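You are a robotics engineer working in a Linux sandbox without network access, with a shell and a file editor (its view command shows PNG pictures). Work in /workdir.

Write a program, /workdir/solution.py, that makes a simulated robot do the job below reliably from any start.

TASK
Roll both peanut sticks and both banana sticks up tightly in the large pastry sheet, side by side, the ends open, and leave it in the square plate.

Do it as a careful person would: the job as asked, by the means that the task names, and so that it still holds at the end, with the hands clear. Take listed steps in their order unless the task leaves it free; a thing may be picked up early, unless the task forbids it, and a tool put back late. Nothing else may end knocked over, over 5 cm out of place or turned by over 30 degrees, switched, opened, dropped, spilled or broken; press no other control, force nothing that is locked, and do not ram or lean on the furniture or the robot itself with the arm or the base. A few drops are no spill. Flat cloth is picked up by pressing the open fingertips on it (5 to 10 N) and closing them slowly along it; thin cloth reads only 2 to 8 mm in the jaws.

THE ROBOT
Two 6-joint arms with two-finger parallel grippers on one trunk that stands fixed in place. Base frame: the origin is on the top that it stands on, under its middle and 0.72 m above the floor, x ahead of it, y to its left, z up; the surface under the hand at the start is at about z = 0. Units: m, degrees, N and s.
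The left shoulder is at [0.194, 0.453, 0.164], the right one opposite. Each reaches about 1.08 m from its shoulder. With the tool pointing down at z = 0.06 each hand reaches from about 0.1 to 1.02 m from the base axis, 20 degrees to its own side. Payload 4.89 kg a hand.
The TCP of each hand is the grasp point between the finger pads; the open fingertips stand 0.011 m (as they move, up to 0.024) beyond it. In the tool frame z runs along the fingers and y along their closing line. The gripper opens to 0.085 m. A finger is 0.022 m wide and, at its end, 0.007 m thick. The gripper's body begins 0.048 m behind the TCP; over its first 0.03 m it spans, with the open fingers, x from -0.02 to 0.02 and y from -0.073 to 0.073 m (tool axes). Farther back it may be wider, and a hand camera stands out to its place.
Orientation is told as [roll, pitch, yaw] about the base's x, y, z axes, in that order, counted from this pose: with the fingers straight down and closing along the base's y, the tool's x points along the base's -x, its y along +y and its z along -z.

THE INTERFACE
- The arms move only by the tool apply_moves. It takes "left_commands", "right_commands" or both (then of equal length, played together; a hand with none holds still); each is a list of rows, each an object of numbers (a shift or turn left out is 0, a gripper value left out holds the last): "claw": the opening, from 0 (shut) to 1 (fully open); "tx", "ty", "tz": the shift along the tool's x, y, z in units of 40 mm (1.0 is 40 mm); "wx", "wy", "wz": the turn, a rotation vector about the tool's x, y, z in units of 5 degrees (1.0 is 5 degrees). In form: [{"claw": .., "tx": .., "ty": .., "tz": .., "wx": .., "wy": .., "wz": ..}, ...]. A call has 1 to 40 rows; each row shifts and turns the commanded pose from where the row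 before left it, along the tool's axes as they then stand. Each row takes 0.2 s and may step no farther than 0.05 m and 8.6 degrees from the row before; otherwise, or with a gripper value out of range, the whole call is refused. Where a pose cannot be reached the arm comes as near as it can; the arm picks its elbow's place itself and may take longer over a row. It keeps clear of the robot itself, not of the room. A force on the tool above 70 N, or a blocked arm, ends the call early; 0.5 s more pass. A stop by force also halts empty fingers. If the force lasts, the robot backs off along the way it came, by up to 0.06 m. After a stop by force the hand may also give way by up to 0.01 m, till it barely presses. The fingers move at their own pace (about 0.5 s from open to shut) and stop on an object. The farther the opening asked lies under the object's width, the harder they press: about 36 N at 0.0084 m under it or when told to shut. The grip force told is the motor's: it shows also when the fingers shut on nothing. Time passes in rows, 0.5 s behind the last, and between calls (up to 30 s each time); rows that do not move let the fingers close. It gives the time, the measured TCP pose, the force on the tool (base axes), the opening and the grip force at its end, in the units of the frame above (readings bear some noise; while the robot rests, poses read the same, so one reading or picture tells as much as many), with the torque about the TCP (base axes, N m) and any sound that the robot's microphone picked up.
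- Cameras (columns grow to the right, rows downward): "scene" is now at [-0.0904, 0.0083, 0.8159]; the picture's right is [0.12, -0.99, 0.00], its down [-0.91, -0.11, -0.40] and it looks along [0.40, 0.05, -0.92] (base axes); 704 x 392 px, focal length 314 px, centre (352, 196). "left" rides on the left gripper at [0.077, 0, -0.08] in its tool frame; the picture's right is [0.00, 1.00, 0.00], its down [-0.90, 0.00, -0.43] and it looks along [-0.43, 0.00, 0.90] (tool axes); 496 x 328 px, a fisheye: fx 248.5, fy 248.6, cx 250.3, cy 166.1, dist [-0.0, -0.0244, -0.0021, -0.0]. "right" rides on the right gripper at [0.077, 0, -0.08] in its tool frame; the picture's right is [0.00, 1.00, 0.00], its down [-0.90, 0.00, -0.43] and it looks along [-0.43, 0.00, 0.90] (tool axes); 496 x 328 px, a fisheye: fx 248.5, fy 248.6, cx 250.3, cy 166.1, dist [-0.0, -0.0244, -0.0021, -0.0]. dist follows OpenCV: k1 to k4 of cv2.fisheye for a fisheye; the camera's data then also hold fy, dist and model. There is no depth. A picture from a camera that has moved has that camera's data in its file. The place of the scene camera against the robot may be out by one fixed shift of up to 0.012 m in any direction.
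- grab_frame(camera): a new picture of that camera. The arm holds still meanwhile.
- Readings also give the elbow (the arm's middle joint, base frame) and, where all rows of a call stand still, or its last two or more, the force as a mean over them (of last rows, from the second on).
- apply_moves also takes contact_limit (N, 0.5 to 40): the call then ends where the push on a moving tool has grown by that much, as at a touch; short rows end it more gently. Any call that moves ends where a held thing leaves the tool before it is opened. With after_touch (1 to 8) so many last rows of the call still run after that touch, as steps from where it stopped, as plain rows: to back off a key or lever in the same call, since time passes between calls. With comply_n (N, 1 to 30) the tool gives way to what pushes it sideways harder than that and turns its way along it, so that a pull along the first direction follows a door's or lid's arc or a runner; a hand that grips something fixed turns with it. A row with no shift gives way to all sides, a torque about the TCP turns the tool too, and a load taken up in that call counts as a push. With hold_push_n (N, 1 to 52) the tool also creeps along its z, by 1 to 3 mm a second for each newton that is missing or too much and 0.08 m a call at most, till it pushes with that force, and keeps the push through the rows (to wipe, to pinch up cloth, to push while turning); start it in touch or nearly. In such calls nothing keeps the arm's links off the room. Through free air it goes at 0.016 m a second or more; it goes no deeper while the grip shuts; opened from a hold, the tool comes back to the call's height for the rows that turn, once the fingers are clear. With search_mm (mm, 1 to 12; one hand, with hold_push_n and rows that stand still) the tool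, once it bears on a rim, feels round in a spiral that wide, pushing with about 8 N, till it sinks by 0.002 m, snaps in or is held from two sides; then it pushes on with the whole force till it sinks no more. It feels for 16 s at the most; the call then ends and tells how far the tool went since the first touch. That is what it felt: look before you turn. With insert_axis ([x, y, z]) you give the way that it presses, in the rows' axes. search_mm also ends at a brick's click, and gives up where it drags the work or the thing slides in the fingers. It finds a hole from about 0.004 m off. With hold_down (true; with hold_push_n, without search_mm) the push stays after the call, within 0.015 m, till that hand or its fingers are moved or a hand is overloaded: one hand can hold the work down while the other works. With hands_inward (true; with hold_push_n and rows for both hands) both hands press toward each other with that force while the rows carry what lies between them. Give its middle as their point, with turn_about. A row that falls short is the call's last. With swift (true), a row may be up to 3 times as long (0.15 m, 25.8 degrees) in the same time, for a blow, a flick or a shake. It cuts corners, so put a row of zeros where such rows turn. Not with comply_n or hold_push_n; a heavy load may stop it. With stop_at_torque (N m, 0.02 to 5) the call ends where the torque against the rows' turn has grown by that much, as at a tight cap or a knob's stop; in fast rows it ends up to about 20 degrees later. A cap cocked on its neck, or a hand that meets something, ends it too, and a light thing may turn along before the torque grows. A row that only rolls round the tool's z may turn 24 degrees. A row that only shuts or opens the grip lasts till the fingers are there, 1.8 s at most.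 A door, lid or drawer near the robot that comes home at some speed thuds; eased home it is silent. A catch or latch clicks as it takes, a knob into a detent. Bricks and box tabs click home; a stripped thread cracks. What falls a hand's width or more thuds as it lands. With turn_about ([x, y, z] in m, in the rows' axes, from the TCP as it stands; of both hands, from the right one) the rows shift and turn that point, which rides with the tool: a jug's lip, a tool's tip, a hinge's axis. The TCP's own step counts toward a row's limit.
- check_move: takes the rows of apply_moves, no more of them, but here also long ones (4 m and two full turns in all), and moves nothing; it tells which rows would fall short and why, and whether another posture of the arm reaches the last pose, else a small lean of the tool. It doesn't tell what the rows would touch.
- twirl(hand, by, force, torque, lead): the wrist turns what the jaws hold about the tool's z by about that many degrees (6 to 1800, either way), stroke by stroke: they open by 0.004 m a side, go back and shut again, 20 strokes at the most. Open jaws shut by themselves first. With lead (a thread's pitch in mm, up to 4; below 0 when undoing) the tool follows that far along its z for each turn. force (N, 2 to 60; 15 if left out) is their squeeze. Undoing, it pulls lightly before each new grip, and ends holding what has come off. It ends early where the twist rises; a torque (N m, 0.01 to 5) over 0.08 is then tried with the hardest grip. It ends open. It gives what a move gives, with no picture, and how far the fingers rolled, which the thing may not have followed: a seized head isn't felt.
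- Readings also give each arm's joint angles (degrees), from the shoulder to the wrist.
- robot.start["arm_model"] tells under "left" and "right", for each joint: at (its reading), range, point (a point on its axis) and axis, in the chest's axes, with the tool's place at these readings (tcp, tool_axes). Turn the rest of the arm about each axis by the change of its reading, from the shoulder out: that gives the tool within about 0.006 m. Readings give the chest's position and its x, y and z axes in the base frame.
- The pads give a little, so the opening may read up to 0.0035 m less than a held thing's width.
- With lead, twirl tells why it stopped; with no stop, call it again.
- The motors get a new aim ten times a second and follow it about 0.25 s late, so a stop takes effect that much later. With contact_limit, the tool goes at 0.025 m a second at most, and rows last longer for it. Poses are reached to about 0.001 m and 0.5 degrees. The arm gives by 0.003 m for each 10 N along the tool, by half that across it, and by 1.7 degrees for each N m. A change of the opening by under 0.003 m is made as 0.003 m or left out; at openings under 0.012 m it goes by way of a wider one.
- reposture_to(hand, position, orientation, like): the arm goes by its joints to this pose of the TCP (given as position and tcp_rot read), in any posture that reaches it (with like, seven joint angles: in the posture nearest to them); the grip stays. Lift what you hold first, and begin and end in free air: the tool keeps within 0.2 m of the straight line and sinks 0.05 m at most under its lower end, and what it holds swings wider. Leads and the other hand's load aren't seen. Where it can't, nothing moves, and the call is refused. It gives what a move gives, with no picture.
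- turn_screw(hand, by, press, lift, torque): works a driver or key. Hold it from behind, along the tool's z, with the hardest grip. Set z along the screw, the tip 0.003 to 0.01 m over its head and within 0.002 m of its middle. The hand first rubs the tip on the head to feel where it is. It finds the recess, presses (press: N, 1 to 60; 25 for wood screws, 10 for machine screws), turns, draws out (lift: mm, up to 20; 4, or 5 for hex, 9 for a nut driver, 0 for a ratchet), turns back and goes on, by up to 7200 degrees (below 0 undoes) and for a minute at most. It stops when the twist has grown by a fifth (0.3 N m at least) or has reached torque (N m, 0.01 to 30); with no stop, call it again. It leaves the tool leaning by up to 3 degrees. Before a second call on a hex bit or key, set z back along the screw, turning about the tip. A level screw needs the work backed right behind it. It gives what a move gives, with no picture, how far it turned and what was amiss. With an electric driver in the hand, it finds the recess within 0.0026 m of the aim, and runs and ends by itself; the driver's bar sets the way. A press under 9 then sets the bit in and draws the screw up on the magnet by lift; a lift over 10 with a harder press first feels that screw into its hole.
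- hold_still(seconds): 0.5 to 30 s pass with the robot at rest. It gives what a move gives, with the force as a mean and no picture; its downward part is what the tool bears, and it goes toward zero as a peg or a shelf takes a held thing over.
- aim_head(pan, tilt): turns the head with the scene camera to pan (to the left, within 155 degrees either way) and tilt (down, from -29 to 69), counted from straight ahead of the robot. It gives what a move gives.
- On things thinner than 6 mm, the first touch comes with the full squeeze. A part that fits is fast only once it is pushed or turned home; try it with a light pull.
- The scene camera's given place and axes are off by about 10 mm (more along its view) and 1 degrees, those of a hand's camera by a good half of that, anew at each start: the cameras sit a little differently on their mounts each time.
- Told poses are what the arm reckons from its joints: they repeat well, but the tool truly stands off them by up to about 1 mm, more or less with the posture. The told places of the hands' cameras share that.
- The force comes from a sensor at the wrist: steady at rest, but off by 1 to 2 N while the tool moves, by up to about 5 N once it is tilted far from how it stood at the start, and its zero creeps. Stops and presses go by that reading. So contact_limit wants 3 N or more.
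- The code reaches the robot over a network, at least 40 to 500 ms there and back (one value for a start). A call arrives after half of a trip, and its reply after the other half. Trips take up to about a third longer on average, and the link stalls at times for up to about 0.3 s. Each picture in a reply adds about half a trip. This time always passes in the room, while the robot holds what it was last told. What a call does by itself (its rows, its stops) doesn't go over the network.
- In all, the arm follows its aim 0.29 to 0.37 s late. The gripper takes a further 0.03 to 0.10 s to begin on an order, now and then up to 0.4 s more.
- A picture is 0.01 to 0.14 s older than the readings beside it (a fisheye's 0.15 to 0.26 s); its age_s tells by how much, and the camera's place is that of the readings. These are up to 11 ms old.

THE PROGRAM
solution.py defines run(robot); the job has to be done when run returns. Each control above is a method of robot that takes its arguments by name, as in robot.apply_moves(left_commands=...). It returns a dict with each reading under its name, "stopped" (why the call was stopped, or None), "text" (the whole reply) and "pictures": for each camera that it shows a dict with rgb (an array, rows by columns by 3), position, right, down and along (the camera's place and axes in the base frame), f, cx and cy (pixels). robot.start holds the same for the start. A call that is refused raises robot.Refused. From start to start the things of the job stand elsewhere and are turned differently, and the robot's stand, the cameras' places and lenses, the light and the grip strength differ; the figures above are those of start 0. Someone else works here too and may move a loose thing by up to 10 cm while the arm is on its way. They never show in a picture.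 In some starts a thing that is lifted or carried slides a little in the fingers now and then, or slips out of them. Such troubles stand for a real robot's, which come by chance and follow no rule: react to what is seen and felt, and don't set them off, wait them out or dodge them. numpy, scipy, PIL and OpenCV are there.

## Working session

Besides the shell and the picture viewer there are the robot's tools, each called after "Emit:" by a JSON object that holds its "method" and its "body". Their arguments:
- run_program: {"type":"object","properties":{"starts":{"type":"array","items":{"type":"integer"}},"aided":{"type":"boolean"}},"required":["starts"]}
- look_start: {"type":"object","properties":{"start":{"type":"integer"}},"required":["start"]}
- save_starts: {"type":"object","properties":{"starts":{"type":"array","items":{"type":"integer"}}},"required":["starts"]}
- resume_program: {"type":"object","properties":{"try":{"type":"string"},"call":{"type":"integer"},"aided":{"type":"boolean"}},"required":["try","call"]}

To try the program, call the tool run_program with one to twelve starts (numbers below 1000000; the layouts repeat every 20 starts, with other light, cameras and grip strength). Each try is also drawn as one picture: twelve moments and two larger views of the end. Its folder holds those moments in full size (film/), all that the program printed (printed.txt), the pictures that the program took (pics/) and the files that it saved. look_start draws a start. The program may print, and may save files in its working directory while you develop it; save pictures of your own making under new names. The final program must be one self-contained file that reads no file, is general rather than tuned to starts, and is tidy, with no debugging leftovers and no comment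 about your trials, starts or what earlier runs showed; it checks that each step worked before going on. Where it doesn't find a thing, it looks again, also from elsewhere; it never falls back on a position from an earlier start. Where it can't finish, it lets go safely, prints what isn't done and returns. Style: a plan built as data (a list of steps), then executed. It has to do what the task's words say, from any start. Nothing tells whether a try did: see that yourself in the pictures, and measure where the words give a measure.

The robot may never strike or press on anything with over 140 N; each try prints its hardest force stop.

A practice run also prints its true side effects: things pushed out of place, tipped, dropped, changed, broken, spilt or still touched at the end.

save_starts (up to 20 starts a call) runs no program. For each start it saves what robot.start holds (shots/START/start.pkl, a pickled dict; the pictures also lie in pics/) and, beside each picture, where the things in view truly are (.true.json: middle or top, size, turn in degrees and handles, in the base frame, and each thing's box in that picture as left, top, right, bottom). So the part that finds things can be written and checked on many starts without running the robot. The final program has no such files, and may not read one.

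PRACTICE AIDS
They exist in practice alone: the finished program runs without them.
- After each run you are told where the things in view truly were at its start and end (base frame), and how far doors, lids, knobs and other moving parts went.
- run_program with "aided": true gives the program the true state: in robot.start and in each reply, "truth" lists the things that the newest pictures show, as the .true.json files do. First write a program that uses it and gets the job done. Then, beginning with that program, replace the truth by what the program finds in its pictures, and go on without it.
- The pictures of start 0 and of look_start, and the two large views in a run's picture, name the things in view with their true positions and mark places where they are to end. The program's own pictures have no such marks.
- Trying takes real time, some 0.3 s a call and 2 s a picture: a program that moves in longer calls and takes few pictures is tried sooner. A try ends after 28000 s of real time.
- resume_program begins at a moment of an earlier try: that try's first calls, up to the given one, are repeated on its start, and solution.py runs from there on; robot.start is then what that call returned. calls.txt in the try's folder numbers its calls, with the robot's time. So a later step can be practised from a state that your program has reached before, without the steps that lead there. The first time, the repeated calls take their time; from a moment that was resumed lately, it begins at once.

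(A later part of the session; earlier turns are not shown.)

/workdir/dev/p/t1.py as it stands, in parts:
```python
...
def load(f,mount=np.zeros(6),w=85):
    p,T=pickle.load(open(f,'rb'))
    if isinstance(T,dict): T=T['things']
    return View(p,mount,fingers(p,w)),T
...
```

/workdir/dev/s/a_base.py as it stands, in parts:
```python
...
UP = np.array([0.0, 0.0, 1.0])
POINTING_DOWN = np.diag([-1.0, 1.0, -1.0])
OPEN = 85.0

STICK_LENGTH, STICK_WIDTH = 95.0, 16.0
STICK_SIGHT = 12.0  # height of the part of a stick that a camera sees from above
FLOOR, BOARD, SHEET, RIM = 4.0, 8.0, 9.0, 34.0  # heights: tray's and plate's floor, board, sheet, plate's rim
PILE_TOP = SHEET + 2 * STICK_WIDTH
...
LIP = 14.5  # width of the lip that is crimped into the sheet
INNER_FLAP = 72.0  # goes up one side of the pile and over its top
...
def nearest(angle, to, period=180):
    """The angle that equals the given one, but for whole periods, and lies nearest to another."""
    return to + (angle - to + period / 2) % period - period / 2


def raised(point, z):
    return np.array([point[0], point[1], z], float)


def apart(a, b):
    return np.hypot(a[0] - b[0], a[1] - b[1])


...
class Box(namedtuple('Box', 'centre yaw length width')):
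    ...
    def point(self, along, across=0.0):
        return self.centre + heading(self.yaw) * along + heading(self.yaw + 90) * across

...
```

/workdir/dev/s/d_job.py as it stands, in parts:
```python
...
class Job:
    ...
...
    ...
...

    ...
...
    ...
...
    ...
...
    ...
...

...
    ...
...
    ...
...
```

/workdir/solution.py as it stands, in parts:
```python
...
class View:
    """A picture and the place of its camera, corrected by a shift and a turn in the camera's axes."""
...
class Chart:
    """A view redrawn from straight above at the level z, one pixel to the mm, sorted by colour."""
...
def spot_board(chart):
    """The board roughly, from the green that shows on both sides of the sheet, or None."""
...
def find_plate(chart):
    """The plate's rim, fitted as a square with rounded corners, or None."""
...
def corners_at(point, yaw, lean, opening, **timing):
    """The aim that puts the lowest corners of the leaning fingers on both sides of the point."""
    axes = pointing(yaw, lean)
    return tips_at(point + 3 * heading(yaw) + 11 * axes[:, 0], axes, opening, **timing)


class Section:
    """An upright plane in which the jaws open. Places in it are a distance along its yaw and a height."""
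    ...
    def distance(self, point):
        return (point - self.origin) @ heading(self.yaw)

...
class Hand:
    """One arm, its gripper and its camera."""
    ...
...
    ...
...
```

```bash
            shift = last.axes.T @ (step.position - last.position) / 40
            swing = Rotation.from_matrix(last.axes.T @ step.axes).as_rotvec(degrees=True) / 5
            values = np.round([*shift, *swing, np.clip(step.opening / OPEN, 0, 1)], 7).tolist()
            rows.append(dict(zip(('tx', 'ty', 'tz', 'wx', 'wy', 'wz', 'claw'), values)))
        return {f'{self.side}_commands': rows}

    def reaches(self, *way):
        steps = split(self.aim, way)
        steps = steps[::-int(np.ceil(len(steps) / 40))][::-1]
        return 'every row is in reach' in self.robot.check_move(**self.commands(steps))['text']

    def move(self, *way, holding=False, **options):
        """Follow a way. False if it ended early, at a touch or because what it was holding got lost."""
        steps = split(self.aim, way)
        for _ in range(12):
            batch, steps = steps[:40], steps[40:]
            self.reply = self.robot.apply_moves(**self.commands(batch), **options)
            stop, short = self.reply['stopped'], 'short by' in self.reply['text']
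            row = re.search(r'row (\d+)', stop or '')
            done = min(int(row[1]), len(batch)) if row else len(batch)
            self.settle(batch[done - 1], bool(stop) or short or 'hold_push_n' in options)
            if short:
                raise Failed('a pose was out of reach')
            if holding and not self.holds():
                return False
            if stop and 'left the tool' in stop:
                steps = split(self.aim, batch[done:] + steps)
            elif stop and 'contact_limit' in options:
                return False
            elif stop:
                raise Failed(stop)
            if not steps:
                return True
        raise Failed('the arm keeps stopping')

    def settle(self, aim, interrupted):
        """Keep track of the commanded pose, from which the next rows count."""
        measured = self.measured(aim.opening)
        free = np.linalg.norm(self.reply[f'{self.side}_contact_force']) < 2.5
        astray = (np.linalg.norm(measured.position - aim.position) > 0.9
                  or Rotation.from_matrix(measured.axes.T @ aim.axes).magnitude() > np.radians(0.9))
        self.aim = measured if interrupted or free and astray else aim

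    def route(self, aim):
        """A way through free air to the aim, which turns the wrist the way round that its range allows."""
        here = self.aim._replace(opening=aim.opening, rows=1, pace=40.0)
        way = [here._replace(position=raised(here.position, 85))] if here.position[2] < 75 else []
        swing = nearest(bearing(aim.axes[:, 1]) - 90, -50, 360) - self.yaw
        if abs(swing) > 100:
            way += [(way or [here])[0]._replace(axes=turn(UP, swing * part) @ here.axes) for part in (0.5, 1)]
        return [*way, aim]

    def look(self):
        """A picture from the hand's camera, without the parts that the fingers hide."""
        position, axes = self.aim[:2]
        reach, half = finger_reach(self.width), self.width / 2
        profile = ((0, reach), (9, reach), (-2, reach - 36), (24, reach - 36), (20, -50), (-18, -50))
        fingers = [position + np.array([(x, side * (half + y), z) for x in (-12, 12) for y, z in profile]) @ axes.T
                   for side in (-1, 1)]
        return View(self.robot.grab_frame(camera=self.side)['pictures'][self.side], self.mount, fingers)

    def look_from(self, aim):
        """Go there, come to rest and look."""
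        self.move(*self.route(aim), aim._replace(rows=2))
        return self.look()

    def look_at(self, point, distance, yaw):
        """Look down on a point, leaning the hand where the arm needs the room; None if out of reach."""
        for lean in (0, 20, 28, 36, 44):
            axes = pointing(yaw, lean)
            aim = Aim(point - axes @ [12, 0, distance], axes)
            if self.reaches(*self.route(aim)):
                return self.look_from(aim)
        return None
P
cat > dev/s/d_job.py <<'P'


# --------------------------------------------------------------------------------------------- job

def side_by_side(sticks):
    """The rectangle around two sticks that lie so that one grip takes both, else None."""
    first, second = sticks
    skew = nearest(second.yaw - first.yaw, 0)
    pair = Box((first.centre + second.centre) / 2, nearest(first.yaw + skew / 2, 0), STICK_LENGTH, 0)
    along, across = pair.local(first.centre)
    if abs(skew) > 16 or abs(along) > 4 or abs(across) > 28 or abs(first.centre[2] - second.centre[2]) > 2:
        return None
    return pair._replace(width=2 * abs(across) + STICK_WIDTH + 11 * sin(abs(skew)))


class Job:
    """What is known about the work, and the steps. A step looks, acts and raises Failed if it didn't work."""

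    def __init__(self, robot):
        self.robot = robot
        self.hand = Hand(robot, 'left')
        self.attempt = 0
        self.board = self.plate = self.sheet = self.pile = self.roll = self.landing = None
        self.sheet_length = None
        self.has_lip = False
        self.stick_places = {}
        self.stiffness = 4.3  # of the jaws in N/mm; measured when they first shut on the sheet

    # ---- looking

    def search(self, what, finder, point, distance, yaw):
        """Look at a point, and again from other sides and from higher up, until the finder succeeds."""
        for aside, swing, farther in ((0, 0, 0), (30, -25, 25), (-30, 20, 25), (0, 0, 110), (0, -70, 110)):
            view = self.hand.look_at(point + aside * heading(yaw + 90), distance + farther, yaw + swing)
            found = view and finder(view)
            if found:
                return found
        raise Failed(f'{what} is not to be seen')

    def scene_views(self):
        yield View(self.robot.start['pictures']['scene'])
        for pan in (0, 35, -35):
            self.robot.aim_head(pan=pan, tilt=60)
            yield View(self.robot.grab_frame(camera='scene')['pictures']['scene'])

    def look_over_board(self, what, finder):
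        return self.search(what, finder, self.board.point(0, -30), 165, self.board.yaw)

    def see_sheet(self):
        """Measure the board and the spread sheet. The sheet is kept at its length when flat."""
        def finder(view):
            chart = Chart(view, self.board.centre, BOARD, 260)
            board = find_board(chart, self.board)
            sheet = board and find_sheet(chart, board.centre)
            return sheet and (board, *sheet)

        self.board, sheet, self.has_lip = self.look_over_board('the spread sheet', finder)
        if not self.has_lip:
            sheet = sheet._replace(yaw=nearest(sheet.yaw, self.board.yaw + 60))
            self.sheet_length = self.sheet_length if self.pile else sheet.length
        length = self.sheet_length or sheet.length
        self.sheet = sheet._replace(centre=sheet.point((length - sheet.length) / 2), length=length)

    def from_hanging_end(self):
        return Section(self.sheet.point(-self.sheet.length / 2), self.sheet.yaw)

    def from_lip(self):
        return Section(self.sheet.point(self.sheet.length / 2), self.sheet.yaw + 180)

    def see_sticks(self, kind, near, count=2):
        """So many sticks of a kind, the nearest to a point, from close above them if they lie together."""
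        def on_pile(bar):
            return SHEET + STICK_WIDTH if kind == 'banana' and self.pile and self.pile.outside(bar.centre) < 2 else None

        def finder(view):
            sticks = find_sticks(Chart(view, near, near[2] + STICK_SIGHT, 330), kind, on_pile)
            return len(sticks) >= count and sorted(sticks, key=lambda stick: apart(stick.centre, near))[:count]

        for _ in range(3):
            sticks = self.search(f'a {kind} stick', finder, near, 110, self.board.yaw / 2)
            middle = np.mean([stick.centre for stick in sticks], 0)
            if apart(middle, near) < 25:
                break
            near = middle
        return sticks

    def see_pile(self):
        """How far the pastry reaches to the hanging end and to the lip's side of the pile, and how bare its top is."""
        def finder(view):
            chart = Chart(view, self.pile.centre, PILE_TOP - 3)
            outline = pastry_outline(chart, self.pile.centre)
            if outline is None:
                return None
            along, across = self.pile.local(outline)
            low, high = np.percentile(across[abs(along) < 25], [10, 90])
            top = self.pile._replace(length=70, width=22).outside(chart.places) < 0
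            return -low, high, chart.mask('peanut', 'banana')[top].mean()

        return self.search('the pastry', finder, self.pile.centre, 140, self.pile.yaw)

    def see_roll(self, near):
        def finder(view):
            return find_roll(Chart(view, near.centre, near.centre[2] + 30, 330), near.centre, 260)

        for _ in range(3):
            roll = self.search('a closed roll', finder, near.centre, 140, nearest(near.yaw, -30))
            ground = BOARD if self.board.outside(roll.centre) < 10 else FLOOR * (self.plate.outside(roll.centre) < 0)
            roll = roll._replace(centre=raised(roll.centre, ground), yaw=nearest(roll.yaw, near.yaw))
            if apart(roll.centre, near.centre) < 25:
                break
            near = roll
        return roll

    # ---- handling

    def squeeze(self, pose, opening, least, most):
        """Close on something until the jaws press within the given forces; returns the opening."""
        for _ in range(6):
            self.hand.move(pose(opening, rows=3))
            if least <= self.hand.grip <= most:
                return opening
            opening += np.clip((self.hand.grip - (least + most) / 2) / self.stiffness * 0.8, -1.5, 2)
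            self.hand.move(pose(opening + 5, rows=2))  # the jaws make no small steps
        raise Failed('the jaws found no gentle hold')

    def descend(self, aim, slack):
        """Lower the hand to the aim. A touch within the slack above it ends the way; returns by how much."""
        if self.hand.move(aim._replace(pace=5.0), contact_limit=9):
            return 0.0
        early = self.hand.aim.position[2] - aim.position[2] + 1.5
        if early > slack:
            raise Failed('something is in the way of the fingers')
        return early

    def shift_sticks(self, bundle, count, goal):
        """Take one stick or a pair, which the jaws push together, and lay it down at the goal."""
        hand, width = self.hand, count * STICK_WIDTH
        wide = min(OPEN, bundle.width + 9)
        nearer = nearest(bundle.yaw, goal.yaw)
        for yaw, lean in product((nearer, nearest(nearer + 180, -50, 360)), (20, 28, 36, 44)):
            above = corners_at(bundle.centre + 30 * UP, yaw, lean, wide)
            high = corners_at(raised(bundle.centre, max(bundle.centre[2], goal.centre[2]) + 45), yaw, lean, wide)
            over = corners_at(goal.centre + 42 * UP, goal.yaw, lean, wide)
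            if hand.reaches(*hand.route(high), corners_at(bundle.centre, yaw, lean, wide), high, over):
                break
        else:
            raise Failed('the sticks are out of reach')
        hand.move(*hand.route(high), above)
        low = bundle.centre + 2.2 * UP
        low = low + self.descend(corners_at(low, yaw, lean, wide), 9) * UP
        pose = partial(corners_at, low, yaw, lean)
        hand.move(*map(pose, np.linspace(wide - 4, width + 2, int((wide - width) / 4.6) + 1)))
        opening = self.squeeze(pose, width - 0.75 * count, 1.5, 6.5)
        if abs(hand.width - width) > 3:
            raise Failed('the jaws did not get the sticks')
        down = partial(corners_at, goal.centre + 2.7 * UP, goal.yaw, lean)
        if not hand.move(corners_at(high.position * [0, 0, 0] + raised(low, max(low[2], goal.centre[2]) + 45),
                                    yaw, lean, opening, pace=15),
                         corners_at(goal.centre + 42 * UP, goal.yaw, lean, opening), down(opening, pace=10),
                         holding=True):
            raise Failed('the sticks slipped from the fingers')
        hand.move(down(width + 6, rows=3), corners_at(goal.centre + 52 * UP, goal.yaw, lean, width + 6, pace=15))

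    def pair_up(self, kind, sticks):
        """Bring two sticks that lie apart next to each other on the free part of the sheet."""
        section = self.from_hanging_end()
        slots = [Box(section.origin + distance * heading(section.yaw) + SHEET * UP, section.yaw - 90, 0, 0)
                 for distance in (32, 60)]
        sticks = sorted(sticks, key=lambda stick: apart(stick.centre, slots[0].centre))
        slots.sort(key=lambda slot: -apart(slot.centre, sticks[1].centre))
        for stick, slot in zip(sticks, slots):
            stick, = self.see_sticks(kind, stick.centre, 1)
            self.shift_sticks(stick._replace(width=STICK_WIDTH + 4), 1, slot)
        self.stick_places[kind] = (slots[0].centre + slots[1].centre) / 2

    def slide_sheet(self, goal, angle):
        """Press two fingertips on the sheet's middle, and move and turn it with them."""
        hand = self.hand
        yaw = nearest(self.sheet.yaw + 90, -45 - angle / 2)
        angle += np.clip(0.2 * angle, -5.5, 5.5)  # the sheet lags a little behind the fingers
        pose = partial(tips_at, axes=pointing(yaw), opening=50)
        middle, shift = raised(self.sheet.centre, SHEET), raised(goal - self.sheet.centre, 0)
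        hand.move(*hand.route(pose(middle + 45 * UP)), pose(middle + 5 * UP, pace=25), pose(middle - 1.7 * UP, rows=2))
        start = hand.aim
        hand.move(*(Aim(start.position + shift * part, turn(UP, angle * part) @ start.axes, 50, 2, 3.0)
                    for part in (1 / 3, 2 / 3, 1)), hold_push_n=6)
        hand.move(tips_at(middle + shift + 40 * UP, pointing(yaw + angle), 50, pace=20))

    def scoop(self, section):
        """Slip one finger under the hanging end, lift it and shut the jaws on it."""
        under = partial(section.at, finger=-1)
        way = [(-5, 2.3, -20, 2), (2, 2.4, -20, 3), (2.5, 6, -23, 1), (3.5, 10, -27, 1), (7, 14, -31, 1), (11, 16, -35, 1)]
        self.hand.move(*self.hand.route(section.at(5, 70, 22, -10)), under(-6, 30, 22, -20), under(-5, 8, 22, -20, pace=20))
        self.hand.move(*(under(distance, z, 22, tilt, rows=rows) for distance, z, tilt, rows in way),
                       *(under(12, 16, opening, -35) for opening in (16, 10, 5, 0, 0)))
        if not self.hand.holds():
            raise Failed('the jaws missed the hanging end')
        self.stiffness = self.hand.grip / 8.4

    def pinch_lip(self, section):
        """Shut the upright jaws on the standing lip."""
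        self.hand.move(*self.hand.route(section.at(12, 60, 26)), section.at(12, 30, 26), section.at(12, 11, 26, rows=3),
                       *(section.at(distance, 11, opening)
                         for distance, opening in ((12.5, 18), (13, 11), (14, 5), (LIP, 0), (LIP, 0))))
        if not self.hand.holds():
            raise Failed('the jaws missed the lip')

    def pluck(self, section, end):
        """Pick up an end that lies flat: push its edge into a loop with one finger and shut on that."""
        hand, outer = self.hand, partial(section.at, finger=-1)
        hand.move(*hand.route(outer(end - 4, 60, 40, -4)), outer(end - 4, 14, 40, -4), outer(end - 4, BOARD, 40, -4, rows=2))
        hand.move(hand.aim._replace(position=hand.aim.position + 12 * heading(section.yaw), rows=4), hold_push_n=3)
        hand.move(*(outer(end + distance, SHEET + 0.7, opening)
                    for distance, opening in ((8, 40), (10, 30), (12, 20), (14, 12), (16, 7), (18, 3), (20, 0), (20, 0))))
        if not hand.holds():
            raise Failed('the jaws missed the end of the sheet')

    def wind(self, section, held, top, tilt):
        """Swing the end that is held at that distance up and round the pile, keeping it taut, and let go."""
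        hand = self.hand
        side = section.distance(self.pile.centre) - STICK_WIDTH
        radius = side - held
        way = [section.at(side - radius * cos(angle), SHEET + radius * sin(angle), 0, tilt * (1 - angle / 88))
               for angle in (12, 24, 36, 48, 60, 72, 88)]
        radius -= top - SHEET - 1  # from here on it bends round the pile's upper edge
        z = top + (8.5 if radius < 35 else 4)
        last = np.degrees(np.arccos((z - top) / radius))
        distance = side + radius * sin(last)
        for tilt in (60, 52, 45, 39, 33, 26, 20, 14, 8):
            if hand.reaches(section.at(side, 70, 0), section.at(distance + 3, z, 0, tilt + 1)):
                break
        way += [section.at(side + radius * sin(angle), top + radius * cos(angle), 0, tilt * angle / last)
                for angle in np.linspace(0, last, 9)[1:]]
        hand.move(*way)
        away = [section.at(distance, z, opening, tilt, 1) for opening in (7, 14)]
        if tilt > 40:
            away += [section.at(distance + 16 * sin(tilt - 10), z + 16 * cos(tilt - 10), 14, tilt - 5, 1, rows=3),
                     section.at(distance + 10, 75, 14)]
        else:
            away += [section.at(distance - 8, z + 13, 28, tilt / 2, -1, rows=3), section.at(distance - 8, 66, 40, 0, -1, rows=3)]
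        hand.move(*away)

    def let_go(self):
        """Set down what the jaws hold, open them and rise clear."""
        hand = self.hand
        if hand.holds() and hand.width > 8:
            hand.move(hand.aim._replace(position=raised(hand.aim.position, 25), pace=5.0), contact_limit=5)
        loose = hand.aim._replace(opening=min(OPEN, max(hand.aim.opening, hand.width) + 8), rows=2)
        hand.move(loose, loose._replace(position=raised(loose.position, max(loose.position[2], 110)), pace=15.0))

    # ---- the steps

    def take_position(self):
        """Bring the left hand in over the table and swing the right arm round out of its way."""
        x, y, z = self.hand.aim.position
        places = []
        if y > 720:  # beyond the screen that stands beside the table: clear its rail and go over it
            y = max(y, 990) if z < 380 else y
            places = [(x, y, z), (x, y, 470)]
        places += [(420, 500, 470 if places else max(z, 260)), (380, 250, 260)]
        right = Hand(self.robot, 'right')
        right.move(Aim(np.array([280, -190, 340]), pointing(-20)),
                   *(Aim([60, -420, 340] + 285 * heading(angle), pointing(-20)) for angle in range(65, 146, 20)))
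        self.hand.move(*(Aim(np.array(place, float), pointing(0)) for place in places))

    def survey(self):
        """Find the board and the plate, and calibrate the hand's camera on the board."""
        for view in self.scene_views():
            self.board = spot_board(Chart(view, [380, 0], BOARD, 450))
            self.plate = find_plate(Chart(view, [380, 0], RIM, 450))
            if self.board and self.plate:
                break
        else:
            raise Failed('the board and the plate are not to be seen')
        self.robot.aim_head(pan=60, tilt=60)
        rough = self.board
        board = self.search('the board', lambda view: spot_board(Chart(view, rough.centre, BOARD, 260)),
                            rough.centre, 215, rough.yaw)
        views = []
        for aside, swing, z in ((0, -180, 190), (0, -90, 150), (-55, 0, 170), (55, 0, 200)):
            aim = Aim(raised(board.point(0, aside), z + 15 * self.attempt), pointing(board.yaw + swing))
            if self.hand.reaches(*self.hand.route(aim)):
                views.append(self.hand.look_from(aim))
        result = calibrate(views, board.centre)
        if result is None:
            raise Failed('the views of the board do not agree')
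        self.hand.mount, self.board = result

    def find_filling(self):
        """Note roughly where the sticks lie, looking round the board if need be."""
        for azimuth, distance in ((90, 55), (90, 150), (45, 150), (-90, 120), (-45, 150), (0, 100)):
            point = self.board.centre + distance * heading(self.board.yaw + azimuth)
            view = self.hand.look_at(point, 190, self.board.yaw)
            for kind in {'peanut', 'banana'} - set(self.stick_places) if view else ():
                sticks = find_sticks(Chart(view, point, FLOOR + STICK_SIGHT, 330), kind, lambda bar: None)
                sticks = sorted(sticks, key=lambda stick: stick.centre[2] != FLOOR)[:2]
                if len(sticks) == 2:
                    self.stick_places[kind] = (sticks[0].centre + sticks[1].centre) / 2
            if len(self.stick_places) == 2:
                return
        raise Failed('the sticks are not all to be seen')

    def lay_sheet(self):
        """Slide the sheet until it lies across the board with a plain end hanging over the right edge."""
        for slides in range(6):
            self.see_sheet()
            goal = self.board.point(0, (self.sheet.length - self.board.width) / 2 - OVERHANG)
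            angle = nearest(self.board.yaw + 90 - self.sheet.yaw, -60, 360)
            end = self.sheet.point(-self.sheet.length / 2)
            along, across = self.board.local(end)
            allowed = 1 if slides < 3 else 2
            if (abs(across + self.board.width / 2 + OVERHANG) < 2 * allowed and abs(along) < 14 * allowed
                    and abs(angle) < (4 if self.has_lip else 7) * allowed):
                return
            self.slide_sheet(goal, angle)
        raise Failed('the sheet does not follow the fingers')

    def crimp_lip(self):
        """Fold the hanging end up so that it stays standing and can be gripped from above later."""
        self.lay_sheet() if self.attempt else None
        if self.has_lip:
            return
        section = self.from_hanging_end()
        self.scoop(section)
        self.hand.move(section.at(14, 17, 0, -18, rows=3), section.at(15, 15, 0, rows=3),
                       section.at(15, BOARD, 0, rows=3), section.at(15, BOARD, 0, rows=2))
        self.hand.move(*(section.at(15, 10, opening) for opening in (0, 10, 26, 26)), section.at(15, 60, 26, rows=3))
        self.see_sheet()
        if not self.has_lip:
            raise Failed('the lip did not stay up')

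    def lay_pair(self, kind, layer):
        """Lay both sticks of a kind side by side across the sheet, as the pile's lower or upper layer."""
        if layer == 0:
            if self.attempt:
                self.see_sheet()
            centre = self.sheet.point(self.sheet.length / 2 - INNER_FLAP - STICK_WIDTH)
            self.pile = Box(raised(centre, SHEET), nearest(self.sheet.yaw + 90, 0), STICK_LENGTH, 2 * STICK_WIDTH)
        goal = self.pile._replace(centre=self.pile.centre + layer * STICK_WIDTH * UP)
        for moves in range(3):
            sticks = self.see_sticks(kind, self.stick_places[kind])
            self.stick_places[kind] = (sticks[0].centre + sticks[1].centre) / 2
            pair = side_by_side(sticks)
            if pair is None:
                self.pair_up(kind, sticks)
                continue
            along, across = goal.local(pair.centre)
            if abs(along) < 7 and abs(across) < 4.5 and pair.width < 42 and abs(nearest(pair.yaw - goal.yaw, 0)) < 7:
                return
            self.shift_sticks(pair, 2, goal)
            self.stick_places[kind] = goal.centre
        raise Failed(f'the {kind} sticks do not lie on the pile yet')

    def square_pile(self):
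        """Press the four sticks together from both sides."""
        section = Section(self.pile.centre, self.pile.yaw + 90)
        pose = partial(section.at, 0, SHEET + 2.5)
        self.hand.move(*self.hand.route(section.at(0, 50, 43)))
        self.descend(pose(43), 0)
        self.hand.move(pose(39), pose(35))
        self.squeeze(pose, 2 * STICK_WIDTH - 0.2, 1.0, 7)
        width = self.hand.width
        self.hand.move(pose(39, rows=2), section.at(0, 60, 39, pace=16))
        if abs(width - 2 * STICK_WIDTH) > 3:
            raise Failed('the sticks do not lie close together')

    def wind_inner_flap(self):
        """Take the sheet by its lip and wind that end over the pile."""
        section = self.from_lip()
        if self.attempt == 0:
            self.see_sheet()
            section = self.from_lip()
            self.pinch_lip(section)
            self.wind(section, LIP, PILE_TOP, 0)
        else:
            spread = self.see_pile()[1] * 1.13
            if spread > 45:
                end = section.distance(self.pile.centre) - spread
                self.pluck(section, end)
                self.wind(section, end + 20, PILE_TOP, 0)
        _, spread, bare = self.see_pile()
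        if spread > 40 or bare > 0.6:
            raise Failed('the inner flap does not lie over the sticks')

    def wind_outer_flap(self):
        """Take the hanging end and wind it round the pile and the inner flap."""
        def finder(view):
            outline = pastry_outline(Chart(view, self.pile.centre, BOARD - 1), self.pile.centre)
            along, across = self.pile.local(outline) if outline is not None else np.zeros((2, 0))
            edge = across[(abs(along) < 14) & (across < 0)]
            return len(edge) > 10 and -np.median(edge)

        spread = self.search('the hanging end', finder, self.pile.point(0, -70), 140, self.pile.yaw)
        end = self.pile.point(0, -spread)
        section = Section(end, self.pile.yaw + 90)
        if self.board.outside(end) > 7 and self.attempt < 2:
            self.scoop(section)
            self.wind(section, 12, PILE_TOP + 1, -35)
        elif spread > 55:
            self.pluck(section, 0)
            self.wind(section, 20, PILE_TOP + 1, 0)
        spread, _, bare = self.see_pile()
        if spread > 36 or bare > 0.6:
            raise Failed('the outer flap does not lie round the roll')
        self.roll = self.pile._replace(centre=raised(self.pile.centre, BOARD))

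    def choose_landing(self):
        """Find a place in the plate's well that keeps clear of what lies there already."""
        def finder(view):
            plate = find_plate(Chart(view, self.plate.centre, RIM, 280))
            return plate and (plate, plate_contents(Chart(view, plate.centre, FLOOR + 5), plate))

        self.plate, contents = self.search('the plate', finder, self.plate.centre, 230, -30)
        centre, yaw = self.plate.centre, -45
        if len(contents):
            yaw = nearest(bearing(contents.mean(0) - centre) + 90, -30)
            gaps = Box(centre, yaw, 0, 0).local(contents)[1]
            centre = centre - np.sign(gaps.mean()) * np.clip(48 - abs(gaps).min(), 0, 16) * heading(yaw + 90)
        self.landing = Box(centre, yaw, 0, 0)

    def in_plate(self, roll):
        return apart(roll.centre, self.plate.centre) < 30

    def serve(self):
        """Clasp the roll, which also presses the outer flap home, and set it down in the plate."""
        hand = self.hand
        roll = self.see_roll(self.roll)
        if not self.in_plate(roll):
            untouched = self.attempt == 0 and apart(roll.centre, self.roll.centre) < 15
            self.roll = self.roll if untouched else roll
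            aside, wide = (3, 52) if untouched else (0, min(OPEN, roll.width + 10))
            section = Section(self.roll.centre, self.roll.yaw + 90)
            z = self.roll.centre[2] + 4
            hand.move(*hand.route(section.at(aside, 60, wide)))
            z += self.descend(section.at(aside, z, wide), 12)
            hand.move(section.at(0.6 * aside, z, 46), section.at(0.1 * aside, z, 40))
            opening = self.squeeze(partial(section.at, 0.1 * aside, z), 34.8 - 5 / self.stiffness, 5, 8.5)
            plate = Section(self.landing.centre, self.landing.yaw + 90)
            kept = hand.move(section.at(0, z + 8, opening), section.at(0, 60, opening, rows=3), plate.at(0, 60, opening),
                             plate.at(0, 25, opening), plate.at(0, FLOOR + 3.8, opening, pace=8), holding=True)
            self.roll = Box(raised(hand.aim.position, FLOOR), hand.yaw, 0, 0)
            if not kept:
                raise Failed('the roll slipped from the fingers')
            hand.move(plate.at(0, FLOOR + 3.8, 42, rows=2), plate.at(0, 60, 42, pace=15))
            roll = self.see_roll(self.roll)
        self.roll = roll
        if not self.in_plate(roll):
            raise Failed('the roll does not lie in the plate')


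# -------------------------------------------------------------------------------------------- plan

Step = namedtuple('Step', 'title action arguments attempts')

PLAN = [
    Step('bring the arms into position', Job.take_position, (), 1),
    Step('find the board and the plate', Job.survey, (), 3),
    Step('find the sticks', Job.find_filling, (), 2),
    Step('lay the sheet across the board', Job.lay_sheet, (), 2),
    Step('crimp a lip into the hanging end', Job.crimp_lip, (), 4),
    Step('turn the sheet round', Job.lay_sheet, (), 2),
    Step('lay the peanut sticks on the sheet', Job.lay_pair, ('peanut', 0), 4),
    Step('lay the banana sticks on them', Job.lay_pair, ('banana', 1), 4),
    Step('press the sticks together', Job.square_pile, (), 2),
    Step('wind the inner flap round the sticks', Job.wind_inner_flap, (), 4),
    Step('wind the outer flap round them', Job.wind_outer_flap, (), 4),
    Step('find room in the plate', Job.choose_landing, (), 2),
    Step('put the roll in the plate', Job.serve, (), 5),
]


def carry_out(job, step):
    """Try a step until it works; after each failure the hand lets go and rises."""
    for job.attempt in range(step.attempts):
        try:
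            step.action(job, *step.arguments)
            return True
        except (Failed, job.robot.Refused) as trouble:
            print(f'Could not {step.title}: {trouble}.')
        try:
            job.let_go()
        except (Failed, job.robot.Refused) as trouble:
            print(f'Could not draw back: {trouble}.')
    return False


def run(robot):
    job = Job(robot)
    for number, step in enumerate(PLAN):
        if not carry_out(job, step):
            print('Not done: ' + '; '.join(step.title for step in PLAN[number:]) + '.')
            return
    print('The roll lies in the plate.')
P
sed -i 's/^from itertools import combinations_with_replacement/from itertools import combinations_with_replacement, product/' dev/s/a_base.py
cat > dev/s/hook.py <<'P'


# ======== development hooks
import builtins, pickle, sys, traceback, time
_LOG = open('log.txt', 'w')
np.set_printoptions(suppress=True, precision=1, linewidth=200)
def _log(*a): builtins.print(*a, file=_LOG, flush=True)
def print(*a): _log('!!', *a); builtins.print(*a)
def _who(): 
    f = sys._getframe(2); o = []
    while f and f.f_code.co_name not in ('carry_out', 'run') and len(o) < 9:
        if not f.f_code.co_name.startswith(('_', '<')): o.append(f.f_code.co_name)
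        f = f.f_back
    return o[0] + ('<' + o[-1] if len(o) > 1 else '') if o else ''
def _fmt(v):
    if isinstance(v, Box): return f'B({v.centre[0]:.1f},{v.centre[1]:.1f},{v.centre[2]:.0f} y{v.yaw:.1f} {v.length:.1f}x{v.width:.1f})'
    if isinstance(v, (list, tuple)): return '[' + ' '.join(map(_fmt, v)) + ']'
    if isinstance(v, np.ndarray): return str(v) if v.size < 9 else f'<{len(v)}>'
    if isinstance(v, (float, np.floating)): return f'{v:.2f}'
    return str(v)
class _Spy:
    def __init__(s, r): s._r = r; s.n = 0; s.start = r.start; s.Refused = r.Refused; s.truth = None
    def __getattr__(s, name):
        f = getattr(s._r, name)
        def call(**k):
            L = f(**k); s.n += 1
            if name == 'apply_moves':
                h = 'left' if 'left_commands' in k else 'right'
                extra = {a: b for a, b in k.items() if 'commands' not in a}
                _log(f"[{s.n}] {sys._getframe(2).f_code.co_name} {h[0]}{len(k[h+'_commands'])} t={L['time_s']} p={np.array(L[h+'_position'])*1000} r={L[h+'_tcp_rot']} F={L[h+'_contact_force']} w={L[h+'_width']*1000:.1f} g={L[h+'_finger_force']}", (L['stopped'] or '')[:110], *[l[:200] for l in L['text'].split('\n') if 'short by' in l or 'sound' in l])
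            elif name == 'check_move':
                if 'every row is in reach' not in L['text']: _log(f'[{s.n}] check<{sys._getframe(2).f_code.co_name}', L['text'][:130].replace('\n', ' '))
            elif name == 'grab_frame':
                s.truth = L.get('truth')
                T = s.truth.get('things') if isinstance(s.truth, dict) else s.truth
                o = []
                for t in T or []:
                    if t['name'].endswith('stick'): o.append(f"{t['name'][0]}{np.array(t['centre'])*1000}y{t['yaw']:.0f}" + (f"/{t['tilt']}" if t['tilt'] > 4 else ''))
                    if t['name'].endswith('sheet'): o.append(str(np.round(np.array(t['own_corners']) * 1000).astype(int).tolist()).replace(' ', ''))
                _log(f'[{s.n}] pic', *o)
            return L
        return call
_look = Hand.look
def _look2(self):
    v = _look(self); name = f"v{self.robot.n:03d}_{_job.step}"
    cv2.imwrite(name + '.png', v.picture['rgb'][:, :, ::-1]); pickle.dump((v.picture, self.mount, v.hidden, self.robot.truth), open(name + '.pkl', 'wb'))
    return v
Hand.look = _look2
_search = Job.search
def _search2(self, what, *a):
    r = _search(self, what, *a); _log('    seen', what, _fmt(r)); return r
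Job.search = _search2
_carry = carry_out
def carry_out(job, step):
    global _job
    _job = job; job.step = step.action.__name__
    _log('==', step.title, 'call', job.robot.n)
    pickle.dump({k: (tuple(v) if isinstance(v, Box) else v) for k, v in dict(vars(job), mount=job.hand.mount).items() if k not in ('robot', 'hand')}, open(f'state{job.robot.n:03d}.pkl', 'wb'))
    r = _carry(job, step)
    if job.step == 'survey': _log('    mount', job.hand.mount, _fmt(job.board), _fmt(job.plate))
    if job.step == 'find_filling': _log('    places', job.stick_places)
    if job.step == 'choose_landing': _log('    landing', _fmt(job.landing))
    return r
_run = run
def run(robot):
    try:
        _run(_Spy(robot))
        h = _job.hand
        if _job.roll is not None and _job.step == 'serve' and _job.in_plate(_job.roll):
            _job.step = 'endview'; az = nearest(_job.roll.yaw, 123); d = heading(az)
            aim = Aim(raised(_job.roll.centre + d * 90, 90), turn(np.cross(UP, d), 20) @ pointing(az + 180))
            if h.reaches(aim): h.look_from(aim)
    except Exception:
        _log(traceback.format_exc()); raise
P
cat > dev/b.sh <<'P'
#!/bin/bash
# b.sh [final]: build solution.py
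cd /workdir/dev/s; if [ "$1" = final ]; then cat a_base.py b_vision.py c_hand.py d_job.py; else cat a_base.py b_vision.py c_hand.py d_job.py hook.py "$@"; fi > ../../solution.py
python3 -m py_compile ../../solution.py && (python3 -m pyflakes ../../solution.py 2>/dev/null; wc -l ../../solution.py; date)
P
chmod +x dev/b.sh; dev/b.sh
```

```text
1139 ../../solution.py
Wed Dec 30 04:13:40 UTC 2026
```

```bash
cd /workdir; python3 - <<'P'
s=open('dev/s/d_job.py').read()
def rep(a,b):
    global s
    assert s.count(a)==1,(s.count(a),a); s=s.replace(a,b)
rep('''        if not hand.move(corners_at(high.position * [0, 0, 0] + raised(low, max(low[2], goal.centre[2]) + 45),
                                    yaw, lean, opening, pace=15),
                         corners_at(goal.centre + 42 * UP, goal.yaw, lean, opening), down(opening, pace=10),
                         holding=True):''','''        if not hand.move(corners_at(lifted, yaw, lean, opening, pace=15),
                         corners_at(goal.centre + 42 * UP, goal.yaw, lean, opening), down(opening, pace=10),
                         holding=True):''')
rep('''        nearer = nearest(bundle.yaw, goal.yaw)
''','''        nearer = nearest(bundle.yaw, goal.yaw)
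        lifted = raised(bundle.centre, max(bundle.centre[2], goal.centre[2]) + 45)
''')
rep('''            above = corners_at(bundle.centre + 30 * UP, yaw, lean, wide)
            high = corners_at(raised(bundle.centre, max(bundle.centre[2], goal.centre[2]) + 45), yaw, lean, wide)
''','''            high = corners_at(lifted, yaw, lean, wide)
''')
rep("hand.move(*hand.route(high), above)","hand.move(*hand.route(high), corners_at(bundle.centre + 24 * UP, yaw, lean, wide))")
rep("def shift_sticks(self, bundle, count, goal):","def shift_sticks(self, kind, count, bundle, goal):")
rep("self.squeeze(pose, width - 0.75 * count, 1.5, 6.5)","self.squeeze(pose, count * STICK_GRIP[kind], 1.5, 6.5)")
rep("self.shift_sticks(stick._replace(width=STICK_WIDTH + 4), 1, slot)","self.shift_sticks(kind, 1, stick._replace(width=STICK_WIDTH + 4), slot)")
rep("self.shift_sticks(pair, 2, goal)","self.shift_sticks(kind, 2, pair, goal)")
rep('''        section = self.from_lip()
        if self.attempt == 0:
            self.see_sheet()
            section = self.from_lip()
            self.pinch_lip(section)
            self.wind(section, LIP, PILE_TOP, 0)
        else:
            spread = self.see_pile()[1] * 1.13
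            if spread > 45:
                end = section.distance(self.pile.centre) - spread
                self.pluck(section, end)
                self.wind(section, end + 20, PILE_TOP, 0)
''','''        spread = self.see_pile()[1] * 1.15 if self.attempt else INNER_FLAP
        if spread > 65 and self.attempt < 2:
            self.see_sheet()
            self.pinch_lip(self.from_lip())
            self.wind(self.from_lip(), LIP, PILE_TOP, 0)
        elif spread > 45:
            section = Section(self.pile.point(0, spread), self.pile.yaw - 90)
            self.pluck(section)
            self.wind(section, 20, PILE_TOP, 0)
''')
rep("self.pluck(section, 0)","self.pluck(section)")
rep("def pluck(self, section, end):","def pluck(self, section):")
rep("outer(end - 4, 60, 40, -4)), outer(end - 4, 14, 40, -4), outer(end - 4, BOARD, 40, -4, rows=2))","outer(-4, 60, 40, -4)), outer(-4, 14, 40, -4), outer(-4, BOARD, 40, -4, rows=2))")
rep("outer(end + distance, SHEET","outer(distance, SHEET")
rep('''        right = Hand(self.robot, 'right')
''','''        self.robot.aim_head(**HEAD_ASIDE)
        right = Hand(self.robot, 'right')
''')
rep('''            self.robot.aim_head(pan=pan, tilt=60)
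            yield View(self.robot.grab_frame(camera='scene')['pictures']['scene'])
''','''            self.robot.aim_head(pan=pan, tilt=60)
            view = View(self.robot.grab_frame(camera='scene')['pictures']['scene'])
            self.robot.aim_head(**HEAD_ASIDE)
            yield view
''')
rep("        self.robot.aim_head(pan=60, tilt=60)\n","")
rep("        self.lay_sheet() if self.attempt else None\n","        if self.attempt:\n            self.lay_sheet()\n")
open('dev/s/d_job.py','w').write(s)
s=open('dev/s/a_base.py').read()
rep("STICK_SIGHT = 12.0","STICK_GRIP = {'peanut': 15.5, 'banana': 15.0}  # opening for each stick at which the jaws hold it gently\nSTICK_SIGHT = 12.0")
rep("OPEN = 85.0\n","OPEN = 85.0\nHEAD_ASIDE = {'pan': 60, 'tilt': 60}\n")
open('dev/s/a_base.py','w').write(s)
P
dev/b.sh; wc -l dev/s/*.py; mkdir -p /tmp/t; cd /tmp/t; cat > t.py <<'P'
import sys,pickle,json,glob
src=open('/workdir/solution.py').read(); exec(src)
bad=0
for d in sorted(glob.glob('/workdir/shots/*')):
    T=json.load(open(f'{d}/pics/000_scene.true.json'))['things']; g=lambda n:[t for t in T if t['name']==n][0]
    v=View(pickle.load(open(f'{d}/start.pkl','rb'))['pictures']['scene'])
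    B=spot_board(Chart(v,[380,0],BOARD,450)); P=find_plate(Chart(v,[380,0],RIM,450))
    if not B or not P or apart(B.centre,np.array(g('large pastry sheet')['centre'])*1000)>35 or apart(P.centre,np.array(g('plate')['top'])*1000)>45: builtins.print(d,_fmt(B),_fmt(P),g('large pastry sheet')['centre'],g('plate')['top'])
P
python3 t.py
```

```text
1140 ../../solution.py
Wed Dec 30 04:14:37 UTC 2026
  101 dev/s/a_base.py
  304 dev/s/b_vision.py
  169 dev/s/c_hand.py
  492 dev/s/d_job.py
   74 dev/s/hook.py
 1140 total
```

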